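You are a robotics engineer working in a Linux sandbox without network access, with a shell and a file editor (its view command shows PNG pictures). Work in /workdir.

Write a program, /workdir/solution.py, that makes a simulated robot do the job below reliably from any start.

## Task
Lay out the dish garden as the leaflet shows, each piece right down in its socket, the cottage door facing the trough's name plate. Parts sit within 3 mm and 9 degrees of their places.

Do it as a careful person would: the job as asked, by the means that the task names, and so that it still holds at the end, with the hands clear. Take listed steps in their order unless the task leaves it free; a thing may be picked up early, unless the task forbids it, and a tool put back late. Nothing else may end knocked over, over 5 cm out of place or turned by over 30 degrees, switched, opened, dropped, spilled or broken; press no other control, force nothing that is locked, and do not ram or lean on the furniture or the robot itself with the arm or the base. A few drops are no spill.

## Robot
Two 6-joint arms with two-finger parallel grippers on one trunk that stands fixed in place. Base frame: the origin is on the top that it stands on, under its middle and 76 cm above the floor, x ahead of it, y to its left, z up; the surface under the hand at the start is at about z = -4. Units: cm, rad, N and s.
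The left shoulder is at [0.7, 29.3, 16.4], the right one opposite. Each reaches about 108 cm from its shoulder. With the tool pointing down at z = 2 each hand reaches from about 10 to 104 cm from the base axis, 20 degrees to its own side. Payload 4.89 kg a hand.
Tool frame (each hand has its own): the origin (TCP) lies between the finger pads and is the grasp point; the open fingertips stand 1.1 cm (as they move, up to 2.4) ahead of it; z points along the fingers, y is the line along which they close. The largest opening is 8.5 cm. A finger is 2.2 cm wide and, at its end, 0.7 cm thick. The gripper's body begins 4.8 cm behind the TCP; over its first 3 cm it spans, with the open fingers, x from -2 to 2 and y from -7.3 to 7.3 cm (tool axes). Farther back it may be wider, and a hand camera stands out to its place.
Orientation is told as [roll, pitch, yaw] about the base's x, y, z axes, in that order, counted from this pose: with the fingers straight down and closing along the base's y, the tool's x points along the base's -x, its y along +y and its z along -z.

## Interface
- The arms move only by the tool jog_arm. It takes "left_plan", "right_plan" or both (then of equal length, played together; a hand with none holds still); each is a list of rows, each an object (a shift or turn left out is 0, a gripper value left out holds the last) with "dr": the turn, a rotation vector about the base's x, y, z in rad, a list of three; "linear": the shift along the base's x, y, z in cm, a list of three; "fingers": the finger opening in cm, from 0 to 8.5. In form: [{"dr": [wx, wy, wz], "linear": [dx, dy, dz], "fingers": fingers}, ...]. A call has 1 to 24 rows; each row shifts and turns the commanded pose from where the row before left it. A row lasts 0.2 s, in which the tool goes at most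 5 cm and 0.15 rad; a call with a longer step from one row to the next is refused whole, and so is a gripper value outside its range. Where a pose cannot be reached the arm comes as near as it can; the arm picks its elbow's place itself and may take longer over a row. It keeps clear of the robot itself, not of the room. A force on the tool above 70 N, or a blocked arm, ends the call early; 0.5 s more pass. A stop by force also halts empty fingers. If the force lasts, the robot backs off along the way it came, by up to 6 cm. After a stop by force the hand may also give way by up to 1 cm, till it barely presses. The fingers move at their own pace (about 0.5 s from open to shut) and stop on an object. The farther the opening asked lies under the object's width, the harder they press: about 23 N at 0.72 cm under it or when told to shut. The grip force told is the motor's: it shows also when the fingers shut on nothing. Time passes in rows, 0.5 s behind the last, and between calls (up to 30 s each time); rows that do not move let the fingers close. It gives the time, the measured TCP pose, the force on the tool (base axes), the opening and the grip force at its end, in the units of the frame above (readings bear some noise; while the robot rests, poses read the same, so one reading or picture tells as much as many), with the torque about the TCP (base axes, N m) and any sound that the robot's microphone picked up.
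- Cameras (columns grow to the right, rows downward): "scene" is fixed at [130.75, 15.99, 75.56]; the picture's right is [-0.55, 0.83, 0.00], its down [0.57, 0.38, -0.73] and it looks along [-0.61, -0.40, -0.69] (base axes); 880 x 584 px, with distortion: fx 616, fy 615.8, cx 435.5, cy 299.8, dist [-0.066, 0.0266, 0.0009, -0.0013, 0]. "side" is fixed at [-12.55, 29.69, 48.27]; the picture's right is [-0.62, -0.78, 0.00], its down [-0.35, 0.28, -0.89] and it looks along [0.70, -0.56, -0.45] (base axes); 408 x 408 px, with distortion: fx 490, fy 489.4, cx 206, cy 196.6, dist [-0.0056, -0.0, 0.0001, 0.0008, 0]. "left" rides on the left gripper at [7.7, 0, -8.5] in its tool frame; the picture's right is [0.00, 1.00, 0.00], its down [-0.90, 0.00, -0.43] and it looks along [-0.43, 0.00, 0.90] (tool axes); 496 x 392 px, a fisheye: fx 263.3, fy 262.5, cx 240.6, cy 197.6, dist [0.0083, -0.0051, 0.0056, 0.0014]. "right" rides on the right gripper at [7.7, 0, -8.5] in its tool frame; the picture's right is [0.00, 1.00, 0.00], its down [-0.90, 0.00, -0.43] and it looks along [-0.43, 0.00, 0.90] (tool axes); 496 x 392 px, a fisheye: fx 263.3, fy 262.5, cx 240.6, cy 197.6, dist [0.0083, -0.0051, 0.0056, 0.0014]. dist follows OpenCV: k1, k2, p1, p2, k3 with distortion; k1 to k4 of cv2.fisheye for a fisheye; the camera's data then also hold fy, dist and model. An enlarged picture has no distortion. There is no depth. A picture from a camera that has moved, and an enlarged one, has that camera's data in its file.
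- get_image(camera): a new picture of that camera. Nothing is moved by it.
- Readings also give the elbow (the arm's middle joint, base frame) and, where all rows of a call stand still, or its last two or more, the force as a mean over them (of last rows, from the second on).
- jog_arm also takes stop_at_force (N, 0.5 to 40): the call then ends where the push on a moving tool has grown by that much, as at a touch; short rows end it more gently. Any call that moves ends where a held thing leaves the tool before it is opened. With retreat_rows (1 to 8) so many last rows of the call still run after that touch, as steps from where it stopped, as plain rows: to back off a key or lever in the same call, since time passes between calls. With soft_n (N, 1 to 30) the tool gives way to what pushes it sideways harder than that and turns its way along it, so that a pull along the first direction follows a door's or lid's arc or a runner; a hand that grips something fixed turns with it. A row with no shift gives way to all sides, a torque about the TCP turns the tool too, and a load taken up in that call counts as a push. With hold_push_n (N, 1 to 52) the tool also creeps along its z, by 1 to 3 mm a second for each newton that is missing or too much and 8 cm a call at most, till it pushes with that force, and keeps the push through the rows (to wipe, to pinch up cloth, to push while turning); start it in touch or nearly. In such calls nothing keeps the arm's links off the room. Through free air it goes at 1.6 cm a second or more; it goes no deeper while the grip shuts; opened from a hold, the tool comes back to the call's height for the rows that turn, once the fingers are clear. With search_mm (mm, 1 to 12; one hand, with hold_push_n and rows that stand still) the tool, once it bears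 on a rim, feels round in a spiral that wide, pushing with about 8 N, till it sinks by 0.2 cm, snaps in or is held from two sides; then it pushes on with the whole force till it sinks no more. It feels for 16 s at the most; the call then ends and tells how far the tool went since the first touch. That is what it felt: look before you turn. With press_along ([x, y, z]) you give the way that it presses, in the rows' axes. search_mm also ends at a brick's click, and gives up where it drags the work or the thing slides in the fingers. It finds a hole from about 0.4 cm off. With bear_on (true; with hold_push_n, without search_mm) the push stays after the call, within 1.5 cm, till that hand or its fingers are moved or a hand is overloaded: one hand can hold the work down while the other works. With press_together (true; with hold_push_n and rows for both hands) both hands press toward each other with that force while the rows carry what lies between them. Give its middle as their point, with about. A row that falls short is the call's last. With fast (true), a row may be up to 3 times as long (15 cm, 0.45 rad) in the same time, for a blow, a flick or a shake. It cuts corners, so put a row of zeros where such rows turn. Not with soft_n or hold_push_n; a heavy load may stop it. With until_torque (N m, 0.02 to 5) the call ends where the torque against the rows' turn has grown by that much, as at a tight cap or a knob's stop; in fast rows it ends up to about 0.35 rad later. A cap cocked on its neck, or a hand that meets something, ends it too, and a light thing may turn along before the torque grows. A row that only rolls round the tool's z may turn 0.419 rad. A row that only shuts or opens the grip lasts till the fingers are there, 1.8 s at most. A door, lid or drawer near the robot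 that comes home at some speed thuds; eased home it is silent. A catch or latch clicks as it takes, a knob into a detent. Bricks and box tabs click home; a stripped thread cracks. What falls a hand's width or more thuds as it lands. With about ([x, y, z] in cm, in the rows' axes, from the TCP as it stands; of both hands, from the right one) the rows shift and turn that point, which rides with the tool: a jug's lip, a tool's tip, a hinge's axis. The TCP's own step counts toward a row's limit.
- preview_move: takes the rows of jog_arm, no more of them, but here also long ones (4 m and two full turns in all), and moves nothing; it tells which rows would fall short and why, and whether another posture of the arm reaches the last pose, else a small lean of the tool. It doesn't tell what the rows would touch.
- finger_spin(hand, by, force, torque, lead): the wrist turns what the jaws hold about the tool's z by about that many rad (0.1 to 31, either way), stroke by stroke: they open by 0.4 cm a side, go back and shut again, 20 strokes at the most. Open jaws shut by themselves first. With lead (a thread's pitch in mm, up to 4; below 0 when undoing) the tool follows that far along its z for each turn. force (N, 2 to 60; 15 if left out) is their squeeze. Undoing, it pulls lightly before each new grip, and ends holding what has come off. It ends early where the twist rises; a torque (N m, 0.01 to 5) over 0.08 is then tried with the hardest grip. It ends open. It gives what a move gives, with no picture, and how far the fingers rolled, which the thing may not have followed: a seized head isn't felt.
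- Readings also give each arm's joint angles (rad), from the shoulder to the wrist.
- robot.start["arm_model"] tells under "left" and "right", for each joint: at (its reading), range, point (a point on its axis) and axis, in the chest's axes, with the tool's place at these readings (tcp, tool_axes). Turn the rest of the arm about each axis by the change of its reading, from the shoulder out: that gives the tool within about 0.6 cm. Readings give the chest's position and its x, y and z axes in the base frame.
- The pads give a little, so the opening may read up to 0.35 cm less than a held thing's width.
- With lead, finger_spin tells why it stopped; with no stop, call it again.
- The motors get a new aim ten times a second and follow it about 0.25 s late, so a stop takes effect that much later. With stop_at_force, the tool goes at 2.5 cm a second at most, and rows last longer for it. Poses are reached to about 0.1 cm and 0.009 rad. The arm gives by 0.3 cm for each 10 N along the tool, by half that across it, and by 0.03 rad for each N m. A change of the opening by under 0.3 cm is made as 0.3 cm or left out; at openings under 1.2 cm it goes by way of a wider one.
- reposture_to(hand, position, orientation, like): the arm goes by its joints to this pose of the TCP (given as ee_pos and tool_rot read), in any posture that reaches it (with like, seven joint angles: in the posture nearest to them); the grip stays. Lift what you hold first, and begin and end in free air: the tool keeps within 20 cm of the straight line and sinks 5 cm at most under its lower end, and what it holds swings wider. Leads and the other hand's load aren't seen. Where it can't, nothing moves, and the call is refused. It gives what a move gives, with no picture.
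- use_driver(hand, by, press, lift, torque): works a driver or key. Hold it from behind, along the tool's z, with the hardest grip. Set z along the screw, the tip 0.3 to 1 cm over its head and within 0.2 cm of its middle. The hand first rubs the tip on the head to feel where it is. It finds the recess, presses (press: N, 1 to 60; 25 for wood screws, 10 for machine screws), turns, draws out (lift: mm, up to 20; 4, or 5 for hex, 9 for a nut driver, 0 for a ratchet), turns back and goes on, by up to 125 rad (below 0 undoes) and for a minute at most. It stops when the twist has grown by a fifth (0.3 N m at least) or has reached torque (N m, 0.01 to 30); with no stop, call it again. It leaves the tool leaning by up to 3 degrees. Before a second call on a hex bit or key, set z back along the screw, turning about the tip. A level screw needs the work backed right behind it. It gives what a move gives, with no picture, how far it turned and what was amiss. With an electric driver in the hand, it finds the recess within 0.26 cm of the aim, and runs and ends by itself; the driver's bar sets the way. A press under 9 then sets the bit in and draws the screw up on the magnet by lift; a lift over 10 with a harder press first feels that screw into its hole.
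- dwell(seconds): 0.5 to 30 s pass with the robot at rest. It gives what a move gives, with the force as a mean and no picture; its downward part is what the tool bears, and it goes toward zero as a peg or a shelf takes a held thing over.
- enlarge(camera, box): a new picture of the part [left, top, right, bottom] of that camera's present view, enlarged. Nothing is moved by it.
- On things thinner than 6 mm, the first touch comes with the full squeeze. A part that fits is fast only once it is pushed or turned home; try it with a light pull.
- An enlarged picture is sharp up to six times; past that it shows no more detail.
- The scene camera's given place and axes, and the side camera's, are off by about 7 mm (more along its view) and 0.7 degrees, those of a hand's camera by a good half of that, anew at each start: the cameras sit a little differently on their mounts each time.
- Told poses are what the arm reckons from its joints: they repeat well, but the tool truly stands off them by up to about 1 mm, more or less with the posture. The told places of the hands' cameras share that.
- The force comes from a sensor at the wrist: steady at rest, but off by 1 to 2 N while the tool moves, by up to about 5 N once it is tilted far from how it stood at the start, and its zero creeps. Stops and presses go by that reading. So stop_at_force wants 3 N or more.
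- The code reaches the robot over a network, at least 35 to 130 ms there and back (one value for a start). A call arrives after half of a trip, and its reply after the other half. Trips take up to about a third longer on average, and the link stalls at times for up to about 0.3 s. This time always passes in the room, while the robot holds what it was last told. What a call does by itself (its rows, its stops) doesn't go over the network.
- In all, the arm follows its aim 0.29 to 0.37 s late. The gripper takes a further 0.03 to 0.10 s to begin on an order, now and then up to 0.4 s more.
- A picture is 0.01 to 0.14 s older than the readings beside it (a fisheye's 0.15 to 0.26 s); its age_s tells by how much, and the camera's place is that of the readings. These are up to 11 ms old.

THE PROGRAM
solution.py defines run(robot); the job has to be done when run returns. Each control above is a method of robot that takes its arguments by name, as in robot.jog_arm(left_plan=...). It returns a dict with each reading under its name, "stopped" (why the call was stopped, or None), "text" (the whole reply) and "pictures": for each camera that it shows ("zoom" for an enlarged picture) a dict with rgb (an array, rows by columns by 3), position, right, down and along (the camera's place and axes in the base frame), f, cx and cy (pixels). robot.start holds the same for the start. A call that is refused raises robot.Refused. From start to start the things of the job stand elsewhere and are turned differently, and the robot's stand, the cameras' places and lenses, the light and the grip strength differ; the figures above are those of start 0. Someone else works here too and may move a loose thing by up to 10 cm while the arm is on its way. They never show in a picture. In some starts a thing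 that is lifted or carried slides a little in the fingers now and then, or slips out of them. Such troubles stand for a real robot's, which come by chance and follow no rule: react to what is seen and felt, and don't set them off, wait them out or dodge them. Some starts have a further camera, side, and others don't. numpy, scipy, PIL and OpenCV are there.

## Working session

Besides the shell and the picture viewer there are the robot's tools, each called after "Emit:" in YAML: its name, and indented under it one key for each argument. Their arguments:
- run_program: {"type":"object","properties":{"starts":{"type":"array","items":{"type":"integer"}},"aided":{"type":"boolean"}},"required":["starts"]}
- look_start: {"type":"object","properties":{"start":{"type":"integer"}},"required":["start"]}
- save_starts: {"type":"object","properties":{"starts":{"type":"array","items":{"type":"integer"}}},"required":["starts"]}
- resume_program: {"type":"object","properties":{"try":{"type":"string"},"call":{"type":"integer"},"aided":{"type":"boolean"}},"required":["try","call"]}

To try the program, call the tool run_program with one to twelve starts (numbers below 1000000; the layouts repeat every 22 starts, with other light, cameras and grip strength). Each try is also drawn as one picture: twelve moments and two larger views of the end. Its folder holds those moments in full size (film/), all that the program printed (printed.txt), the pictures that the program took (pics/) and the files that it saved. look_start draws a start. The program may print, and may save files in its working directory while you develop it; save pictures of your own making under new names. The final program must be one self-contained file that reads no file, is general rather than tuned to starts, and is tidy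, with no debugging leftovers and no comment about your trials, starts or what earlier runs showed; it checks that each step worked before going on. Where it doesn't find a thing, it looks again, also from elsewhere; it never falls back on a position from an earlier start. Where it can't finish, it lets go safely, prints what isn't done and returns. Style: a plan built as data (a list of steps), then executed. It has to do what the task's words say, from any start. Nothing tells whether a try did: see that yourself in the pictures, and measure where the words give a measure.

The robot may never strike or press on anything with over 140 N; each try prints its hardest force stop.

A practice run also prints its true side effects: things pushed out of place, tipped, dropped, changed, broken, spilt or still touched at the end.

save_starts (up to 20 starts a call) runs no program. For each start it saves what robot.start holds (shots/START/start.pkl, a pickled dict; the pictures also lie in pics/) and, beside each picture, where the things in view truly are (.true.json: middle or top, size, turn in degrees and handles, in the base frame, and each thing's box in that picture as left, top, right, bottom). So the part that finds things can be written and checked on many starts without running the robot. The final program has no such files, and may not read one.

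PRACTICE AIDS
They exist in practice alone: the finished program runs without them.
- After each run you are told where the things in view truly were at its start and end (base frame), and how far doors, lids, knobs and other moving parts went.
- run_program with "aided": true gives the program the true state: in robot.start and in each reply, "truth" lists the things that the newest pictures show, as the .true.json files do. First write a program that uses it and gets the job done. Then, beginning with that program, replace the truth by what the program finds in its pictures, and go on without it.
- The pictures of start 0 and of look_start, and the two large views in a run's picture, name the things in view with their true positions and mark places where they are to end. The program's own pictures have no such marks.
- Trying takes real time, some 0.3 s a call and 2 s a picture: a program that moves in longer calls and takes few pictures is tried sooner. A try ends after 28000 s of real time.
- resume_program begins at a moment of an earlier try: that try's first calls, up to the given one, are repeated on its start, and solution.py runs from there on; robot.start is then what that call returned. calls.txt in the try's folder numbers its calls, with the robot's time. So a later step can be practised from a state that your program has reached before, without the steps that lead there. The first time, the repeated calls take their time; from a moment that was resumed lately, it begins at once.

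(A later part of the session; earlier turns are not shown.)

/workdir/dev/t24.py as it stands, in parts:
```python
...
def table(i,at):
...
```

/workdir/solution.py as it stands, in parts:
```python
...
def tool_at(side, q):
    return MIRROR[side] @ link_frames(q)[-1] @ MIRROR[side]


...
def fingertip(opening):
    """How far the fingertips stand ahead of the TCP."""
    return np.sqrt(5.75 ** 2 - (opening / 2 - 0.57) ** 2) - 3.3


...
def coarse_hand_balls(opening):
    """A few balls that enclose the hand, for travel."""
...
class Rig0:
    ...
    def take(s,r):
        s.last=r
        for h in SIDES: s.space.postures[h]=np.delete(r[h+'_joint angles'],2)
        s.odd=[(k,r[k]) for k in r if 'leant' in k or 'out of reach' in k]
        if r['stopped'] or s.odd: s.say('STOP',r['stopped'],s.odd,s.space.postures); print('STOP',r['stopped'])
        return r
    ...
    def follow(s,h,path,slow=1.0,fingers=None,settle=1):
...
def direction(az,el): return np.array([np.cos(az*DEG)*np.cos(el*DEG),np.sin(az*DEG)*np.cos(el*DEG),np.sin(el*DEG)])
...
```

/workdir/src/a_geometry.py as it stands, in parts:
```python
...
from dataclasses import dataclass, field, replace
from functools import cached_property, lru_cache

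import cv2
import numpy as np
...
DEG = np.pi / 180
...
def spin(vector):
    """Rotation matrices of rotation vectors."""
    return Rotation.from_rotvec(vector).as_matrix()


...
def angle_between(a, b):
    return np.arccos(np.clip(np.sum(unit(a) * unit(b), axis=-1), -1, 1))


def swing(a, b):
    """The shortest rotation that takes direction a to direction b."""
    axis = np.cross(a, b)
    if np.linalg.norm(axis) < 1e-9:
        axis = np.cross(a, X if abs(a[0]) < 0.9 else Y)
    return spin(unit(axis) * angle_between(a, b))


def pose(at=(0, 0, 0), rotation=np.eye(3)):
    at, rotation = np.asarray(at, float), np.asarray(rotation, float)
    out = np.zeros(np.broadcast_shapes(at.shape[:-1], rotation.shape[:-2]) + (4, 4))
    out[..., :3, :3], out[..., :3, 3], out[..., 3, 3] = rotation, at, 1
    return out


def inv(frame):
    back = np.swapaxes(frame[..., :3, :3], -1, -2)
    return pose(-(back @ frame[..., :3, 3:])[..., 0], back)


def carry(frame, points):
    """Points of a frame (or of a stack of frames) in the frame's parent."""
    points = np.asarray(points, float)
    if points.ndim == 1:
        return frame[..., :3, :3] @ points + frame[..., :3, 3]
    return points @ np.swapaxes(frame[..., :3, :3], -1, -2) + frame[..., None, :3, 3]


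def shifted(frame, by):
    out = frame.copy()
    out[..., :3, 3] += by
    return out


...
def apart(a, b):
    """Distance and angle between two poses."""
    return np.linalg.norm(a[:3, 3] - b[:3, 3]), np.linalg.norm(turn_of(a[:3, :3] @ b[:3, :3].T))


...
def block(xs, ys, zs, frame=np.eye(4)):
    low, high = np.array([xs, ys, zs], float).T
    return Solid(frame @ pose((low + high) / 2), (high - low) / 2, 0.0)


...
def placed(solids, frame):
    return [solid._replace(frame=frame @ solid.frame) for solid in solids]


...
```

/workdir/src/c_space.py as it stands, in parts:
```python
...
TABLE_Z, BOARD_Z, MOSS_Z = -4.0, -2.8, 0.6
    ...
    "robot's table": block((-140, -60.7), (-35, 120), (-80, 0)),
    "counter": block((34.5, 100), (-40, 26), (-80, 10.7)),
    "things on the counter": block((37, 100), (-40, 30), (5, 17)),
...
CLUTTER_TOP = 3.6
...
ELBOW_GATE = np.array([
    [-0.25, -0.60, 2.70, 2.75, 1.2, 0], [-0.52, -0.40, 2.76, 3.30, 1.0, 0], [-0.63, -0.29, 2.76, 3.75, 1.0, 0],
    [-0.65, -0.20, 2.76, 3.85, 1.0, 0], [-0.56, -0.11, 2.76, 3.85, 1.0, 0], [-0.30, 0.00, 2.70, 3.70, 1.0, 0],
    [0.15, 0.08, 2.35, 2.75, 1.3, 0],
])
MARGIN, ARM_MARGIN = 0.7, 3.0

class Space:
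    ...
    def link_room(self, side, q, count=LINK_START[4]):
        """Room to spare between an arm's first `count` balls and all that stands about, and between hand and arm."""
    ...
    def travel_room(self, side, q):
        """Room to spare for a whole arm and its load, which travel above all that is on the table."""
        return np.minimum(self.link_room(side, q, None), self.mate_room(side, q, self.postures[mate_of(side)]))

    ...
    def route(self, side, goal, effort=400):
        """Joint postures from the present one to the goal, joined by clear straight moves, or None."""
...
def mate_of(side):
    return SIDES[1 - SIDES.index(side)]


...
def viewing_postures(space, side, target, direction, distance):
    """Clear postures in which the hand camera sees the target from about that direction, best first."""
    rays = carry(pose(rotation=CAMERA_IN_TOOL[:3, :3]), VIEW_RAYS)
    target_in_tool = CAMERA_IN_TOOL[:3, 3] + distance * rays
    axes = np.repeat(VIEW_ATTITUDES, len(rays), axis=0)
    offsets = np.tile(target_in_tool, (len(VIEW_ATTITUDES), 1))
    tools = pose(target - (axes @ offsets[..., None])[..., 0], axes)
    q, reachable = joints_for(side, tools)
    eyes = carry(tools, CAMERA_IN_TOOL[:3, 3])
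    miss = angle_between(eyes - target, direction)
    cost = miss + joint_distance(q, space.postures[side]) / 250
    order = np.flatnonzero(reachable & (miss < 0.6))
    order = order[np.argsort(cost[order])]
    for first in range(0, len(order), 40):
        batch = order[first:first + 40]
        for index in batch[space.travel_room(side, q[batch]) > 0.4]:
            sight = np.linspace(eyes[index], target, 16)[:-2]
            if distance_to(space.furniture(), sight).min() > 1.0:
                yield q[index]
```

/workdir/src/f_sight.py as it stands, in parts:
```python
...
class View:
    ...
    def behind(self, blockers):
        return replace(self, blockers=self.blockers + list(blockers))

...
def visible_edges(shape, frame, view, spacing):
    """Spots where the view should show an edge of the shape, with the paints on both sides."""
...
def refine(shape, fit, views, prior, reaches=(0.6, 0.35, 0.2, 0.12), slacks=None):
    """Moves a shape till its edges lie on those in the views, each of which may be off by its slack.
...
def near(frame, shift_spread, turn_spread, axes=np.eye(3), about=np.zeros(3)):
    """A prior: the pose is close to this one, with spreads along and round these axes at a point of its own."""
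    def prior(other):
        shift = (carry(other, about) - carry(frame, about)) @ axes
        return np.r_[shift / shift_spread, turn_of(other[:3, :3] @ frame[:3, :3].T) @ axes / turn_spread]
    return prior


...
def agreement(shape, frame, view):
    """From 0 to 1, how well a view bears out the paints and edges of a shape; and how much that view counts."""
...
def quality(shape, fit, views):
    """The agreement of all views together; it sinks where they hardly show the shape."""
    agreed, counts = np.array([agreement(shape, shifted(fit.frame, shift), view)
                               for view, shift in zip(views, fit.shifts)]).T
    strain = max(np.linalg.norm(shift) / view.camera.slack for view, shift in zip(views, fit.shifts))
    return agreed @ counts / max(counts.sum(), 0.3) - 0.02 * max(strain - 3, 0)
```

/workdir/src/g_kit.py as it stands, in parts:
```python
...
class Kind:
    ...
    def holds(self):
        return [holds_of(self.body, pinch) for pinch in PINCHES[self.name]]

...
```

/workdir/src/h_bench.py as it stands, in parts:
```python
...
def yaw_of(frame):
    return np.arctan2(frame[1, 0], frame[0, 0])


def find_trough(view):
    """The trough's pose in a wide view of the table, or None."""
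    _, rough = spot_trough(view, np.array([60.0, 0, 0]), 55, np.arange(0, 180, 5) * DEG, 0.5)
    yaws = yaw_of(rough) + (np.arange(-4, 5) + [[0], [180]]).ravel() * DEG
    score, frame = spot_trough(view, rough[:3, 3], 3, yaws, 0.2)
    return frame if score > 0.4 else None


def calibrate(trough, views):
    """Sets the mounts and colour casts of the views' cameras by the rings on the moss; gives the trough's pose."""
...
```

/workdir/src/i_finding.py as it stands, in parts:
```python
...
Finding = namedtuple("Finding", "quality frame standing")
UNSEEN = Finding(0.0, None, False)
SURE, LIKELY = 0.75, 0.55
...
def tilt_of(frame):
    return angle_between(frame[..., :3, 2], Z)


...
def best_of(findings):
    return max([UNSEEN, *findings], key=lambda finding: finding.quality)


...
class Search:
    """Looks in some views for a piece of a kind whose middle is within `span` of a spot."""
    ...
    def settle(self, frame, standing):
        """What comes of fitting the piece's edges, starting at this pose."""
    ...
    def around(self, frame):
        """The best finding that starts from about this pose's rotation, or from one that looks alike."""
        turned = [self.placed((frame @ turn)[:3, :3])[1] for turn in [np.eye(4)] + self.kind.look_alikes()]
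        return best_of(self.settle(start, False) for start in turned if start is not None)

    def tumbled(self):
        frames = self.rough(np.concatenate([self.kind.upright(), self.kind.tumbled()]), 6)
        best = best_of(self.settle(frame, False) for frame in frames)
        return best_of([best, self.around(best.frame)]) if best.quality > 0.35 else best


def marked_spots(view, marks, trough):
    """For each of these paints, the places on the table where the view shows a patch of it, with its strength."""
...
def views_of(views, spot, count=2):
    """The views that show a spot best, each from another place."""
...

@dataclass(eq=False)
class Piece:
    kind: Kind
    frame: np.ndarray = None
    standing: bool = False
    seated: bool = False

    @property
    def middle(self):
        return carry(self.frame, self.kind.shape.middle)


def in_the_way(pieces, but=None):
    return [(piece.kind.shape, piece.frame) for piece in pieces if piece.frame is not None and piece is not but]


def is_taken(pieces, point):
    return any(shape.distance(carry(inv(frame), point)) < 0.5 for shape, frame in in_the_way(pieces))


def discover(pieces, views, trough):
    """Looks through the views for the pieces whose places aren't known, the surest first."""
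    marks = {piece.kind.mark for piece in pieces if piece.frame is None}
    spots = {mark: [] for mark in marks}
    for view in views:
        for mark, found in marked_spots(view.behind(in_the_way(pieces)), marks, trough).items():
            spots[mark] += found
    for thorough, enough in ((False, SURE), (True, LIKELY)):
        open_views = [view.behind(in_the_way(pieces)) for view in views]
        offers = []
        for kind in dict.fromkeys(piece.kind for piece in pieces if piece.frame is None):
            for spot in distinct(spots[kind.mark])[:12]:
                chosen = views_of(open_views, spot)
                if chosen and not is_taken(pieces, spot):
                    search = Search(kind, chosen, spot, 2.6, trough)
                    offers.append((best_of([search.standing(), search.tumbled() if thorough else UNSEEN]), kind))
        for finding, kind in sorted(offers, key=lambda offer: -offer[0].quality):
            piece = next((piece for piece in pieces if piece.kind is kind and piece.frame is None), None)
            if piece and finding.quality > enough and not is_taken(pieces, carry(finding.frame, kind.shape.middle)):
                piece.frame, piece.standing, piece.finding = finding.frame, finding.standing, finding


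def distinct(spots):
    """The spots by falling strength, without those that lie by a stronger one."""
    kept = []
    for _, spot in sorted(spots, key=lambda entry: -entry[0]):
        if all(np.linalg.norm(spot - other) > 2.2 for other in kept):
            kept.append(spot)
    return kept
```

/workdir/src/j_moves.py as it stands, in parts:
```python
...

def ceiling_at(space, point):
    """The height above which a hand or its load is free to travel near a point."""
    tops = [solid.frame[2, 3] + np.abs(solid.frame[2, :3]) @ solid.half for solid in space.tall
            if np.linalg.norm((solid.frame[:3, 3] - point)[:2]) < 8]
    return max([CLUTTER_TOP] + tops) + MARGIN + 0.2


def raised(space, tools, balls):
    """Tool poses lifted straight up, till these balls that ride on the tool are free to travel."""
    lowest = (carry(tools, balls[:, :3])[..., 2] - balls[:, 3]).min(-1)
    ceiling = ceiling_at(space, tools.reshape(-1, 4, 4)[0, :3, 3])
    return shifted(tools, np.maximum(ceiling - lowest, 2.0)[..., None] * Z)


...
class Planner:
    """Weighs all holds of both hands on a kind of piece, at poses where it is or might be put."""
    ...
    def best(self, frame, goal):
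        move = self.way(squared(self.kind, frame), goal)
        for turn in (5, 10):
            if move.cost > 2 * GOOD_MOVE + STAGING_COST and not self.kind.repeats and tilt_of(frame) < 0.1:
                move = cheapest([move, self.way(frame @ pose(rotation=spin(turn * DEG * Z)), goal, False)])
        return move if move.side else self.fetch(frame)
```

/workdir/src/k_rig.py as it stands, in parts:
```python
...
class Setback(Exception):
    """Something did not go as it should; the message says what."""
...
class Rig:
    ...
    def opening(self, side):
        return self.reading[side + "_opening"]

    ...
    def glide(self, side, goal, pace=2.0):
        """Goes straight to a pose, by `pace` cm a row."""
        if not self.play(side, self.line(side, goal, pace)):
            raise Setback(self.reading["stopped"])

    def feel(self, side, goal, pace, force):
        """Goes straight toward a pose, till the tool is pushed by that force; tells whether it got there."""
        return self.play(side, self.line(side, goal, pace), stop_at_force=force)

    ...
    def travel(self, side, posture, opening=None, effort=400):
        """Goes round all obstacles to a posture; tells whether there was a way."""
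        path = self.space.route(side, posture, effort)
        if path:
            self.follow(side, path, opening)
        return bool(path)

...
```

View /workdir/v/a.png

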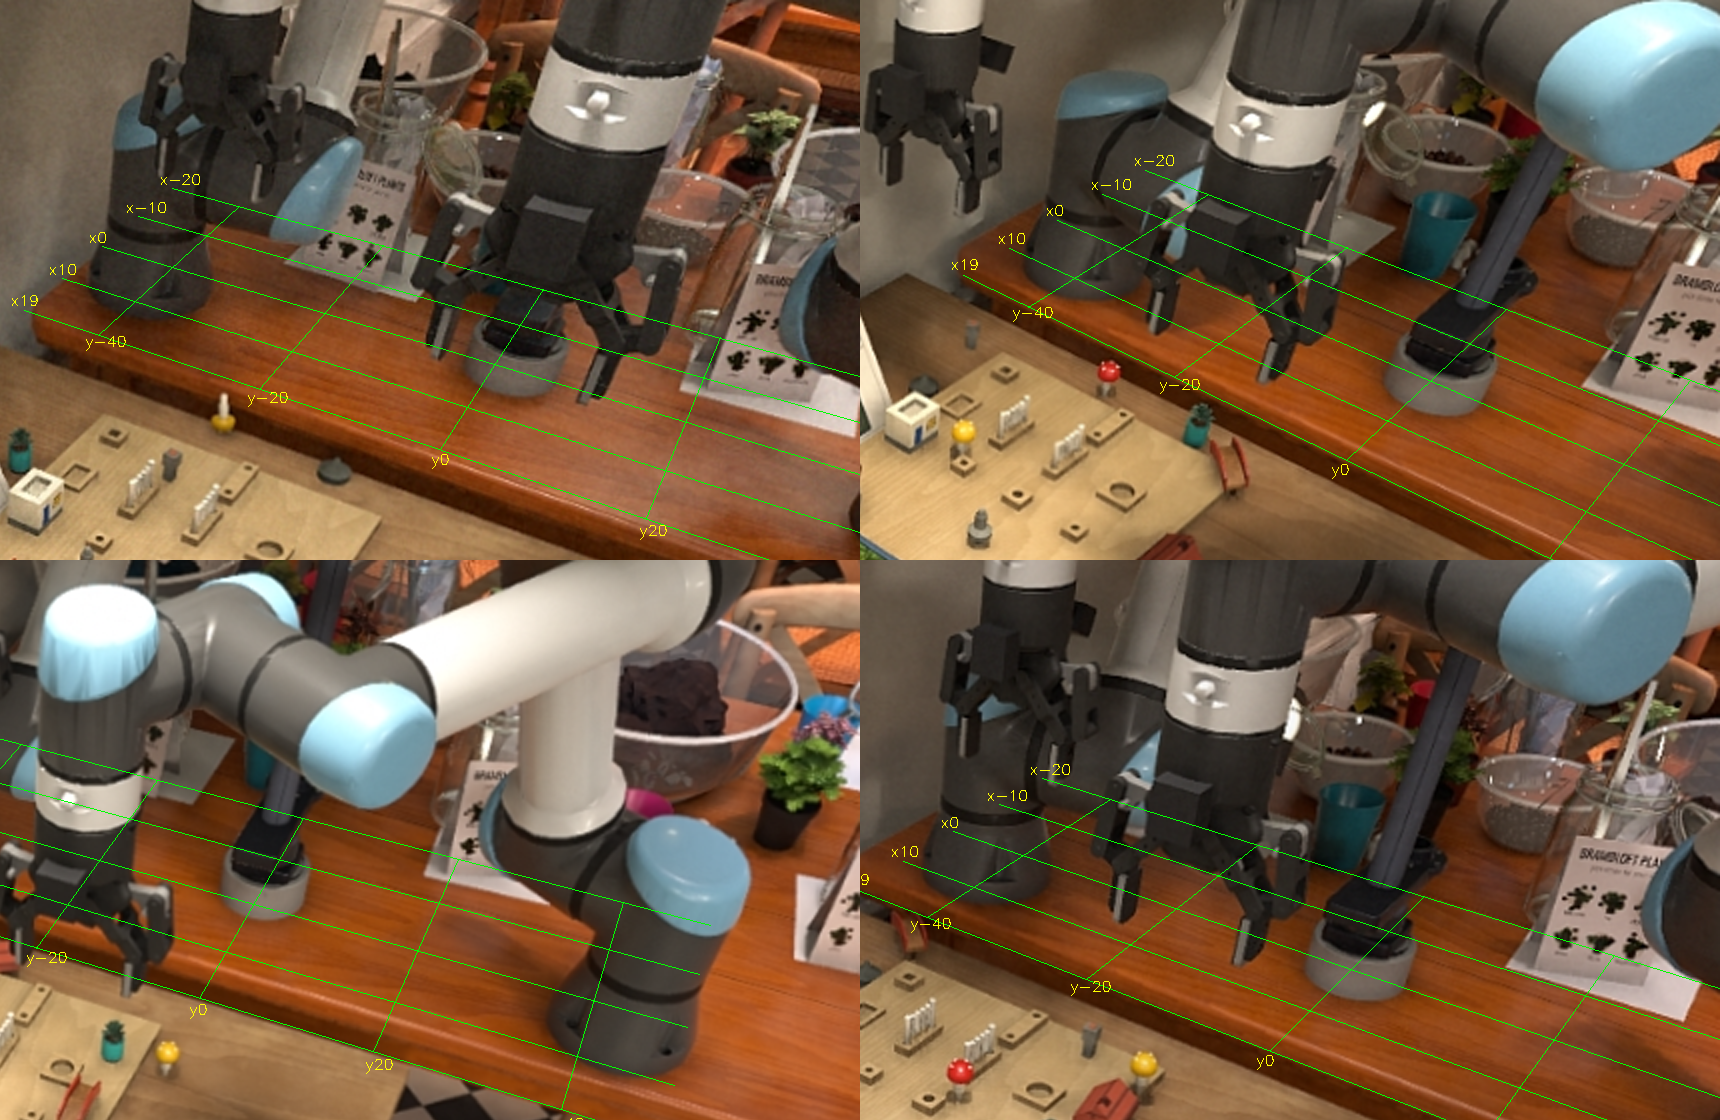

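```bash
cd /workdir; python - <<'EOF'
p='/workdir/src/i_finding.py'; s=open(p).read()
a=s.index('@dataclass(eq=False)'); b=s.index('def in_the_way')
s=s[:a]+'''@dataclass(eq=False)
class Piece:
    """A piece of the kit: its step in the plan, its pose where that is known, and how well it is known."""
    kind: Kind
    step: tuple = None
    frame: np.ndarray = None
    standing: bool = False
    studied: bool = False
    seated: bool = False
    false_spots: list = field(default_factory=list)

    @property
    def middle(self):
        return carry(self.frame, self.kind.shape.middle)

    def found(self, finding, studied=False):
        self.frame, self.standing, self.studied, self.seated = finding.frame, finding.standing, studied, False


'''+s[b:]
a=s.index('def discover('); b=s.index('def distinct(')
s=s[:a]+'''def discover(pieces, new_views, other_views, trough):
    """Looks through the new views for the pieces whose places aren't known, the surest first."""
    marks = {piece.kind.mark for piece in pieces if piece.frame is None}
    spots = {mark: [] for mark in marks}
    for view in new_views:
        for mark, found in marked_spots(view.behind(in_the_way(pieces)), marks, trough).items():
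            spots[mark] += found
    for thorough, enough in ((False, SURE), (True, LIKELY)):
        views = [view.behind(in_the_way(pieces)) for view in new_views + other_views]
        offers = []
        for kind in dict.fromkeys(piece.kind for piece in pieces if piece.frame is None):
            for spot in [spot for spot in distinct(spots[kind.mark]) if not is_taken(pieces, spot)][:8]:
                if chosen := views_of(views, spot):
                    search = Search(kind, chosen, spot, 2.6, trough)
                    offers.append((best_of([search.standing(), search.tumbled() if thorough else UNSEEN]), kind))
        for finding, kind in sorted(offers, key=lambda offer: -offer[0].quality):
            piece = next((piece for piece in pieces if piece.kind is kind and piece.frame is None), None)
            if piece and finding.quality > enough:
                middle = carry(finding.frame, kind.shape.middle)
                disproved = finding.quality < SURE and any(np.linalg.norm(middle - spot) < 2 for spot in piece.false_spots)
                if not disproved and not is_taken(pieces, middle):
                    piece.found(finding)
                    note("found", piece, finding)  #DBG


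'''+s[b:]
s=s.replace('''    def tumbled(self):
        frames''','''    def upright_or_leaning(self):
        standing = self.standing()
        return best_of([standing, self.settle(standing.frame, False)]) if standing.quality > 0 else standing

    def tumbled(self):
        frames''')
open(p,'w').write(s)
p='/workdir/src/c_space.py'; s=open(p).read()
s=s.replace('''    "counter": block''','''    "things behind the robot": block((-140, -91), (-35, 120), (0, 28)),
    "counter": block''')
s=s.replace('''MARGIN, ARM_MARGIN =''','''RESTS = {"right": np.array([0.9, 0.4, 0.7, 1.6, 1.57, 0]), "left": np.array([-0.6, -0.2, 2.0, 1.8, 1.57, 0])}
MARGIN, ARM_MARGIN =''')
open(p,'w').write(s)
EOF
cat > src/l_plan.py <<'EOF'
# ---------------------------------------------------------------- the plan

# A step seats a piece on the trough or on another piece: where its foot comes to be, in the frame of what it
# goes on, and how deep it goes in. The trough's y points to the name plate, as the cottage's does to its door.
Step = namedtuple("Step", "piece on foot depth")
PLAN = [
    Step("echeveria", "trough", (-10.8, -5.6, -1.0), 1.6),
    Step("nerve plant", "trough", (-6.0, -5.5, -1.0), 1.6),
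    Step("fern", "trough", (2.0, -5.5, -1.0), 1.6),
    Step("cottage", "trough", (8.7, -4.5, -0.45), 1.05),
    Step("cottage roof", "cottage", (0, 0, 3.5), 0.7),
    Step("chimney", "cottage roof", (-1.2, 0, 1.3), 2.0),
    Step("beehive", "trough", (-10.6, 0, -0.57), 1.17),
    Step("bridge", "trough", (-2.8, 1.2, -0.8), 1.4),
    Step("well", "trough", (4.7, 1.7, -0.3), 0.9),
    Step("yellow toadstool", "trough", (-5.6, 6.2, -0.55), 1.15),
    Step("red toadstool", "trough", (11.0, 1.4, -0.55), 1.15),
    Step("fence", "trough", (3.8, 6.6, -0.9), 1.5),
    Step("fence", "trough", (10.0, 6.6, -0.9), 1.5),
    Step("lantern post", "trough", (-10.1, 5.8, -0.6), 1.2),
    Step("firebox", "lantern post", (0, 0, 3.6), 0.7),
    Step("lantern roof", "firebox", (0, 0, 1.8), 0.6),
]
EOF
cat > src/m_job.py <<'EOF'
# ---------------------------------------------------------------- the job

ATTEMPTS = 8
TROUGH_SIGHTS = {"left": [(150, 80), (90, 50), (180, 50), (30, 60)], "right": [(150, 45), (90, 55), (0, 70), (180, 80)]}
SURVEY_SPOTS = [(-46, -19), (-52, -3), (-48, 15), (-30, -9), (-28, 14), (-8, 17), (0, -3), (12, 17), (26, 10), (26, -7),
                (19, -19), (-45, 32), (-20, 32), (5, 32), (25, 32), (-46, -31), (22, -31)]


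class Gardener:
    """Finds the pieces and seats them."""

    def __init__(self, robot):
        self.rig = Rig(robot)
        self.space = self.rig.space
        self.pieces = [Piece(KINDS[step.piece], step) for step in PLAN]
        self.side = "left"
        self.held = None

    # ---- getting about

    def use(self, side):
        """Makes this the working arm; the other one goes to rest."""
        if side != self.side:
            self.go(RESTS[self.side])
            self.side = side

    def go(self, posture, opening=None):
        self.space.tall = [solid for piece in self.others() for solid in placed(piece.kind.bulk, piece.frame)
                           if top_of(solid) > CLUTTER_TOP]
        if not self.rig.travel(self.side, posture, opening):
            raise Setback(f"the {self.side} arm found no way")

    def others(self, but=None):
        return [piece for piece in self.pieces if piece.frame is not None and piece is not but and piece is not self.held]

    def unfold(self):
        """Brings the right elbow forward under the wall bracket."""
        lift = self.space.postures["right"][1]
        for first in np.argsort(np.abs(ELBOW_GATE[:, 1] - lift)) if lift < -0.08 else ():
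            if path := self.space.route("right", ELBOW_GATE[first], effort=30):
                return self.rig.follow("right", path + list(ELBOW_GATE[first + 1:]))

    # ---- looking

    def look(self, name, spot, radius):
        view = self.rig.look(name, around(spot, radius))
        return [view] if view else []

    def look_from(self, spot, radius, sight, distance, sides=None):
        """A list with a hand camera's view of a spot from about that direction; empty where no arm gets there."""
        for side in sides or (self.side, mate_of(self.side)):
            for posture in islice(viewing_postures(self.space, side, spot, sight, distance), 3):
                self.use(side)
                if self.rig.travel(side, posture, effort=100):
                    return self.look(side, spot, radius)
        return []

    def look_over_table(self):
        """Enlarged scene views that together cover the table."""
        views = [self.rig.look("scene", carry(self.space.trough, [[x + a, y, z] for a in (-18, 18) for y in (-26, 22) for z in (-4, 3)]))
                 for x in (-45, -17, 14)]
        return [view for view in views if view]

    def find_the_trough(self):
        """Finds the trough, and by its rings how the cameras sit."""
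        for name in ["scene", *self.rig.cameras]:
            if (trough := find_trough(replace(self.rig.look(name), blockers=[]))) is not None:
                break
        else:
            raise Setback("the trough is nowhere in sight")
        self.space.trough = trough
        views = []
        for side in ("left", "right"):
            self.use(side)
            if side == "right":
                self.unfold()
            for sight in TROUGH_SIGHTS[side]:
                views += self.look_from(self.space.trough[:3, 3], 16, direction(*sight), 32, [side])
            self.go(RESTS[side])
            views += self.look("scene", self.space.trough[:3, 3], 18) * (side == "left") if side == "left" else []
            trough = calibrate(self.space.trough.copy(), views)
            self.space.trough[:] = trough
            note("trough", trough[:3, 3], yaw_of(trough), [c.mount[:3, 3] for c in self.rig.cameras.values()])  #DBG

    def survey(self, wanted, last_seen=None):
        """Looks for the pieces that are missing, with the scene camera and then with the hands, till these are found."""
        trough = self.space.trough
        spots = list(carry(trough, [[*spot, TABLE_Z + 2] for spot in SURVEY_SPOTS]))
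        if last_seen is not None:
            spots = sorted([last_seen] + spots, key=lambda spot: np.linalg.norm(spot - last_seen))
            discover(self.pieces, self.look_from(spots.pop(0), 14, direction(120, 65), 32), [], trough)
        if any(piece.frame is None for piece in wanted):
            wide = self.look_over_table()
            discover(self.pieces, wide, [], trough)
        for spot in spots:
            if all(piece.frame is not None for piece in wanted):
                return
            discover(self.pieces, self.look_from(spot, 14, direction(120, 55), 32), wide, trough)

    def close_views(self, piece, names, spot, span=1.0):
        views = [view for name in names for view in self.look(name, spot, piece.kind.shape.radius + span)]
        return [view.behind(in_the_way(self.others(piece))) for view in views]

    def study(self, piece):
        """Looks at a piece from two sides, to tell how it lies; forgets its place if it isn't there."""
        spot, radius = piece.middle, piece.kind.shape.radius + 2.5
        outward = yaw_of(swing(X, (spot - self.space.trough[:3, 3] + [10, 30, 0]) * [1, 1, 0])) / DEG
        views = self.look("scene", spot, radius)
        eyes = []
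        for azimuth, elevation in ((outward, 70), (outward + 50, 35), (outward - 50, 35), (outward + 120, 40), (outward - 120, 40)):
            if len(eyes) < 2:
                eyes += self.look_from(spot, radius, direction(azimuth, elevation), 22)
        views = [view.behind(in_the_way(self.others(piece))) for view in eyes + views]
        finding = UNSEEN
        if views:
            search = Search(piece.kind, views, spot, 2.0, self.space.trough)
            finding = best_of([search.standing(), search.tumbled()])
        note("study", piece, finding, views=views)  #DBG
        if finding.quality < LIKELY:
            piece.false_spots.append(spot)
            finding = UNSEEN
        piece.found(finding, studied=True)

    def locate(self, piece, last_seen=None):
        """Makes sure that a piece's pose is known well enough to choose a hold."""
        for _ in range(4):
            if piece.frame is None:
                self.survey([piece], last_seen)
                if piece.frame is None:
                    break
            if piece.standing or piece.studied:
                return
            last_seen = piece.middle
            self.study(piece)
        if piece.frame is None:
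            raise Setback("it is nowhere in sight")

    def confirm(self, piece):
        """Checks a piece's pose from the hand that is about to take it; tells whether it still holds."""
        views = self.close_views(piece, [self.side, "scene"], piece.middle, 1.5)
        if not views:
            return piece.studied
        if piece.standing:
            finding = Search(piece.kind, views, piece.middle, 1.4, self.space.trough).upright_or_leaning()
            note("confirm", piece, finding, views=views)  #DBG
            good = finding.standing and finding.quality > (LIKELY if piece.studied else 0.7)
            if good:
                piece.frame = finding.frame
        else:
            agreed, count = agreement(piece.kind.shape, piece.frame, views[0])
            fit = refine(piece.kind.shape, Fit(piece.frame, np.zeros((len(views), 3))), views,
                         near(piece.frame, 0.05, 0.02, about=piece.kind.shape.middle), (0.3, 0.15))
            finding = Finding(quality(piece.kind.shape, fit, views), fit.frame, False)
            note("confirm", piece, finding, agreed, count, views=views)  #DBG
            good = count < 0.2 or finding.quality > 0.5
            if good:
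                piece.frame = fit.frame
        if not good:
            piece.standing = piece.studied = False
        return good

    # ---- handling

    def support_of(self, piece):
        return next((other for other in self.pieces if other.kind.name == piece.step.on), None)

    def place_of(self, piece):
        support = self.support_of(piece)
        base = support.frame if support else self.space.trough
        return pose(carry(base, piece.step.foot), spin(yaw_of(self.space.trough) * Z))

    def approach(self, piece):
        """Chooses a move and brings the hand over the piece; gives None if the piece isn't as it seemed."""
        planner = Planner(self.space, piece.kind, self.others(piece))
        for looked in (False, True):
            move = planner.best(piece.frame, self.place_of(piece))
            if not move.side:
                if piece.studied:
                    raise Setback("no hand can take it where it lies")
                piece.standing = False
                return None
            note("move", piece, move)  #DBG
            self.use(move.side)
            self.space.riding[move.side] = coarse_hand_balls(move.pinch.span)
            self.go(move.postures[0], move.pinch.span)
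            if not looked and not self.confirm(piece):
                return None
        return move

    def pick(self, piece, move):
        """Takes the piece and lifts it; gives its pose in the tool's frame."""
        rig, side, width = self.rig, self.side, move.pinch.width
        if not rig.feel(side, move.take, 0.5, 8) and apart(rig.tool(side), move.take)[0] > 0.4:
            raise Setback("the hand met something on its way down")
        rig.glide(side, move.take, 0.3)
        rig.grip(side, width - 1.0)
        note("gripped", rig.opening(side), width)  #DBG
        grip = inv(rig.tool(side)) @ piece.frame
        if rig.opening(side) < max(width - 0.6, 0.15):
            raise Setback("the fingers closed on nothing")
        self.held = piece
        ball = [*carry(grip, piece.kind.shape.middle), piece.kind.shape.radius - 0.6]
        self.space.riding[side] = np.vstack([coarse_hand_balls(width), ball])
        rig.glide(side, shifted(rig.tool(side), 1.8 * Z), 0.5)
        rig.glide(side, tool_at(side, move.postures[0])[0])
        return grip

    def sight_in(self, piece, grip, goal):
        """Measures the piece in the hand, and its place, in the same views."""
        tool, shape = self.rig.tool(self.side), piece.kind.shape
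        frame = tool @ grip
        views = self.close_views(piece, [self.side, "scene"], carry(frame, [0, 0, 1]), 2.5)
        prior = near(frame, np.array([0.15, 0.05, 0.15]), np.array([0.015, 0.06, 0.03]), tool[:3, :3], shape.middle)
        slacks = [0.02 if view.camera.name == self.side else view.camera.slack for view in views]
        fit = refine(shape, Fit(frame, np.zeros((len(views), 3))), views, prior, slacks=slacks)
        held = quality(shape, fit, views)
        support = self.support_of(piece)
        base_shape, base = (support.kind.shape, support.frame) if support else (RINGS, self.space.trough)
        view = replace(views[0], blockers=[b for b in views[0].blockers if b[1] is not base]).behind([(shape, fit.frame)])
        seen = refine(base_shape, Fit(base, np.zeros((1, 3))), [view],
                      near(base, np.array([0.12, 0.12, 0.05]), 0.002), (0.3, 0.15, 0.1), [0.01])
        note("sight", piece, Finding(held, fit.frame, False), "in hand", fit.frame[:3, 3] - frame[:3, 3], apart(fit.frame, frame)[1] / DEG, "base", (seen.frame @ inv(base) @ goal - goal)[:3, 3], views=views, extra=(base_shape, seen.frame, view))  #DBG
        return inv(tool) @ fit.frame, seen.frame @ inv(base) @ goal

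    def insert(self, piece, grip, goal):
        rig, side, depth = self.rig, self.side, piece.step.depth
        if not rig.feel(side, shifted(goal, (depth + 0.9) * Z) @ inv(grip), 0.5, 8):
            raise Setback("the piece met something on its way down")
        grip, goal = self.sight_in(piece, grip, goal)
        aim = goal @ inv(grip)
        rig.glide(side, shifted(aim, (depth + 0.4) * Z), 0.3)
        rig.glide(side, shifted(aim, (depth + 0.3) * Z), 0.3)
        for force in (4, 8, 8):
            rig.feel(side, shifted(aim, -1.5 * Z), 0.12, force)
            note("touch", (rig.tool(side) - aim)[:3, 3], rig.reading[side + "_force"], rig.reading["stopped"])  #DBG
            short = rig.tool(side)[2, 3] - aim[2, 3]
            if short > depth - 0.45:
                rig.jog(side, [STILL] * 3, hold_push_n=12, search_mm=4, press_along=[0, 0, -1])
                note("search", (rig.tool(side) - aim)[:3, 3], rig.reading[side + "_force"], rig.reading["text"][:600])  #DBG
        return grip

    def let_go(self, move, grip):
        rig, side, piece = self.rig, self.side, self.held
        piece.frame, self.held = rig.tool(side) @ grip, None
        rig.grip(side, move.pinch.span)
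        self.rise()

    def rise(self):
        side = self.side
        self.space.riding[side] = coarse_hand_balls(self.rig.opening(side))
        self.space.tall = [solid for piece in self.others() for solid in placed(piece.kind.bulk, piece.frame)
                           if top_of(solid) > CLUTTER_TOP]
        self.rig.glide(side, raised(self.space, self.rig.tool(side), self.space.riding[side]), 1.5)

    def check(self, piece, goal):
        """Looks whether a piece that has been let go sits in its place."""
        shape = piece.kind.shape
        views = self.close_views(piece, [self.side, "scene"], carry(goal, shape.middle))
        support = self.support_of(piece)
        fit = refine(shape, Fit(piece.frame, np.zeros((len(views), 3))), views, near(piece.frame, 0.3, 0.1))
        note("check", piece, Finding(quality(shape, fit, views), fit.frame, False), "off", (fit.frame - goal)[:3, 3], views=views)  #DBG
        piece.frame, piece.seated = fit.frame, True

    def handle(self, piece):
        """Takes a piece to its place, or a step nearer to it."""
        self.locate(piece)
        move = self.approach(piece)
        if not move:
            return
        start = piece.frame
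        grip = self.pick(piece, move)
        self.go(move.postures[2])
        goal = move.put @ inv(move.take) @ start
        if move.purpose == "seat":
            grip = self.insert(piece, grip, goal)
            self.let_go(move, grip)
            self.check(piece, goal)
        else:
            self.rig.feel(self.side, shifted(goal, 0.7 * Z) @ inv(grip), 0.5, 5)
            self.rig.feel(self.side, shifted(goal, -0.5 * Z) @ inv(grip), 0.12, 4)
            self.let_go(move, grip)
            piece.standing, piece.studied = tilt_of(goal) < 0.1, False

    def seat(self, piece):
        for _ in range(ATTEMPTS):
            try:
                self.handle(piece)
            except Setback as setback:
                note("SETBACK", piece, setback, self.rig.reading["text"][:500])  #DBG
                self.rig.grip(self.side, self.rig.opening(self.side) + 1.2)
                self.held, piece.standing, piece.studied = None, False, False
                self.rise()
            if piece.seated:
                return


def run(robot):
    gardener = Gardener(robot)
    gardener.find_the_trough()
    gardener.survey(gardener.pieces)
    for piece in gardener.pieces:
        gardener.seat(piece)
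    gardener.go(RESTS[gardener.side])
EOF
python - <<'EOF'
p='/workdir/src/j_moves.py'; s=open(p).read()
s=s.replace('''def ceiling_at(space, point):''','''def top_of(solid):
    return solid.frame[2, 3] + np.abs(solid.frame[2, :3]) @ solid.half


def ceiling_at(space, point):''')
s=s.replace('''    tops = [solid.frame[2, 3] + np.abs(solid.frame[2, :3]) @ solid.half for solid in space.tall
            if np.linalg.norm((solid.frame[:3, 3] - point)[:2]) < 8]''','''    tops = [top_of(solid) for solid in space.tall if np.linalg.norm((solid.frame[:3, 3] - point)[:2]) < 8]''')
open(p,'w').write(s)
p='/workdir/src/a_geometry.py'; s=open(p).read()
s=s.replace('from functools import cached_property, lru_cache\n','from functools import cached_property, lru_cache\nfrom itertools import islice\n')
open(p,'w').write(s)
p='/workdir/src/c_space.py'; s=open(p).read()
s=s.replace("for index in batch[space.travel_room(side, q[batch]) > 0.4]:","for index in batch[space.link_room(side, q[batch], None) > 0.4]:")
open(p,'w').write(s)
p='/workdir/src/m_job.py'; s=open(p).read()
s=s.replace('''            views += self.look("scene", self.space.trough[:3, 3], 18) * (side == "left") if side == "left" else []
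''','''            if side == "left":
                views += self.look("scene", self.space.trough[:3, 3], 18)
''').replace("self.space.trough = trough\n        views = []","self.space.trough[:] = trough\n        views = []")
open(p,'w').write(s)
EOF
cat > dev/tail.py <<'EOF'


# ---- development logging
import time as _time, pickle as _pickle, traceback as _tb, os as _os
np.set_printoptions(precision=2, suppress=True, linewidth=200)
_S = dict(out=None, rig=None, truth={}, n=0, t0=_time.time())
_TN = {'plug echeveria': 'echeveria', 'plug nerve plant': 'nerve plant', 'plug fern': 'fern', 'cottage chimney': 'chimney', 'straw beehive': 'beehive', 'garden bridge': 'bridge', 'wishing well': 'well', 'picket fence': 'fence', 'lantern firebox': 'firebox', 'garden toadstool': 'toadstool'}


def _truth_of(piece, frame):
    c = [t for t in _S['truth'].get('things', []) if _TN.get(t['name'], t['name']) == piece.kind.name or t['name'] == 'garden toadstool' and 'toad' in piece.kind.name]
    if not c or frame is None:
        return ''
    t = min(c, key=lambda t: np.linalg.norm(t['centre'] - carry(frame, piece.kind.shape.middle)))
    return f"| TRUE err {carry(frame, [0, 0, t['size'][2] / 2]) - t['centre']} tilt {t['tilt']} yaw {t['yaw']} foot {t['foot_top_z'][0]}"


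def _save(tag, views, shape, frame, extra):
    name = f"n{_S['n']:03d}_{tag}"
    ims = []
    for k, v in enumerate(views):
        im = v.rgb[..., ::-1].copy()
        for sh, fr, vv, col in [(shape, frame, v, (0, 255, 0))] + ([(*extra, (255, 0, 255))] if extra and k == 0 else []):
            if fr is not None:
                for p in visible_edges(sh, fr, vv, 0.15).pixels:
                    cv2.circle(im, tuple(np.round(p * 8).astype(int)), 7, col, -1, cv2.LINE_AA, 3)
        ims.append(cv2.resize(im, (int(im.shape[1] * 440 / im.shape[0]), 440), interpolation=cv2.INTER_AREA))
    if ims:
        cv2.imwrite(name + '.jpg', np.hstack(ims))
    names = {id(s): ('screen', i) for i, s in enumerate(SCREENS)}
    _pickle.dump(dict(frame=frame, trough=_S['rig'].space.trough, state={k: v for k, v in _S['rig'].reading.items() if k not in ('pictures', 'text', 'truth')},
                      pieces=[(p.kind.name, p.frame, p.seated) for p in _S['g'].pieces], truth=_S['truth'],
                      views=[dict(cam=v.camera.name, mount=v.camera.mount, cast=v.camera.cast, told=v.told, focal=v.focal, centre=v.centre,
                                  png=cv2.imencode('.jpg', v.rgb, [1, 95])[1], state=_S.get(id(v.rgb))) for v in views]), open(name + '.pkl', 'wb'))


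def note(*args, views=None, extra=None):
    out, piece, frame = [], None, None
    o = _S['rig'].space.trough[:3, 3]
    for a in args:
        if isinstance(a, Piece):
            piece = a
            out.append(a.kind.name)
        elif isinstance(a, Finding):
            frame = a.frame
            out.append(f"q {a.quality:.2f}" + (f" foot {frame[:3, 3] - o} tilt {tilt_of(frame) / DEG:.1f} yaw {yaw_of(frame) / DEG:.0f} {'S' if a.standing else ''}" if frame is not None else ''))
        elif isinstance(a, Move):
            out.append(f"{a.side} {a.purpose} w{a.pinch.width:.2f} cost {a.cost:.1f} tilts {angle_between(a.take[:3, 2], -Z) / DEG:.0f}/{angle_between(a.put[:3, 2], -Z) / DEG:.0f} cam {'up' if a.put[2, 0] > 0 else 'low'} tip-foot {carry(inv(piece.frame) @ a.take, [0, 0, fingertip(a.pinch.width)])}")
        else:
            out.append(f"{a:.2f}" if isinstance(a, float) else str(a))
    _S['n'] += 1
    print(f"{_S['n']:3d} t{_S['rig'].reading['clock']:.0f} c{_S['calls']}", *out, _truth_of(piece, frame) if piece else '', file=_S['out'], flush=True)
    if views:
        _save(args[0], views, piece.kind.shape, frame, extra)


class _Spy:
    def __init__(self, robot):
        self._robot = robot

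    def __getattr__(self, name):
        thing = getattr(self._robot, name)
        if name in ('start', 'Refused'):
            return thing

        def call(**k):
            _S['calls'] += 1
            r = thing(**k)
            if r.get('truth') and name == 'enlarge':
                t = r['truth']
                _S['truth'] = t if isinstance(t, dict) else dict(things=t)
            if name == 'enlarge':
                r['pictures']['zoom']['rgb'] = np.ascontiguousarray(r['pictures']['zoom']['rgb'])
                _S[id(r['pictures']['zoom']['rgb'])] = {k: v for k, v in _S['rig'].reading.items() if k.endswith(('pos', 'rot', 'opening', 'angles'))}
            odd = {k: v for k, v in r.items() if 'leant' in k or 'out of reach' in k or 'sound' in k}
            if name != 'enlarge' and (r.get('stopped') and 'stop_at_force' not in k or odd):
                print('   !', _S['calls'], r.get('stopped'), odd, file=_S['out'], flush=True)
            return r
        return call


_run, _init = run, Gardener.__init__


def _spy_init(self, robot):
    _init(self, robot)
    _S.update(rig=self.rig, g=self)


Gardener.__init__ = _spy_init


def run(robot):
    _S.update(out=open('out.txt', 'w'), calls=0)
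    try:
        _run(_Spy(robot))
    except Exception:
        print(_tb.format_exc(), file=_S['out'], flush=True)
        print('CRASH', _tb.format_exc()[-300:])
    note('end', 'cpu', _time.process_time(), 'real', _time.time() - _S['t0'], [p.kind.name for p in _S['g'].pieces if not p.seated])
EOF
cat > build.py <<'EOF'
import glob,sys,re
src='\n\n'.join(open(f).read() for f in sorted(glob.glob('/workdir/src/[a-z]_*.py')))
if 'final' in sys.argv: src=''.join(l for l in src.splitlines(True) if '#DBG' not in l)
else: src+=open('/workdir/dev/tail.py').read()
open('/workdir/solution.py','w').write(src); compile(src,'solution.py','exec'); print(len(src.splitlines()),'lines')
EOF
python build.py; echo 'def note(*a,**k): pass' >> dev/lib.py
```

```text
2106 lines
```

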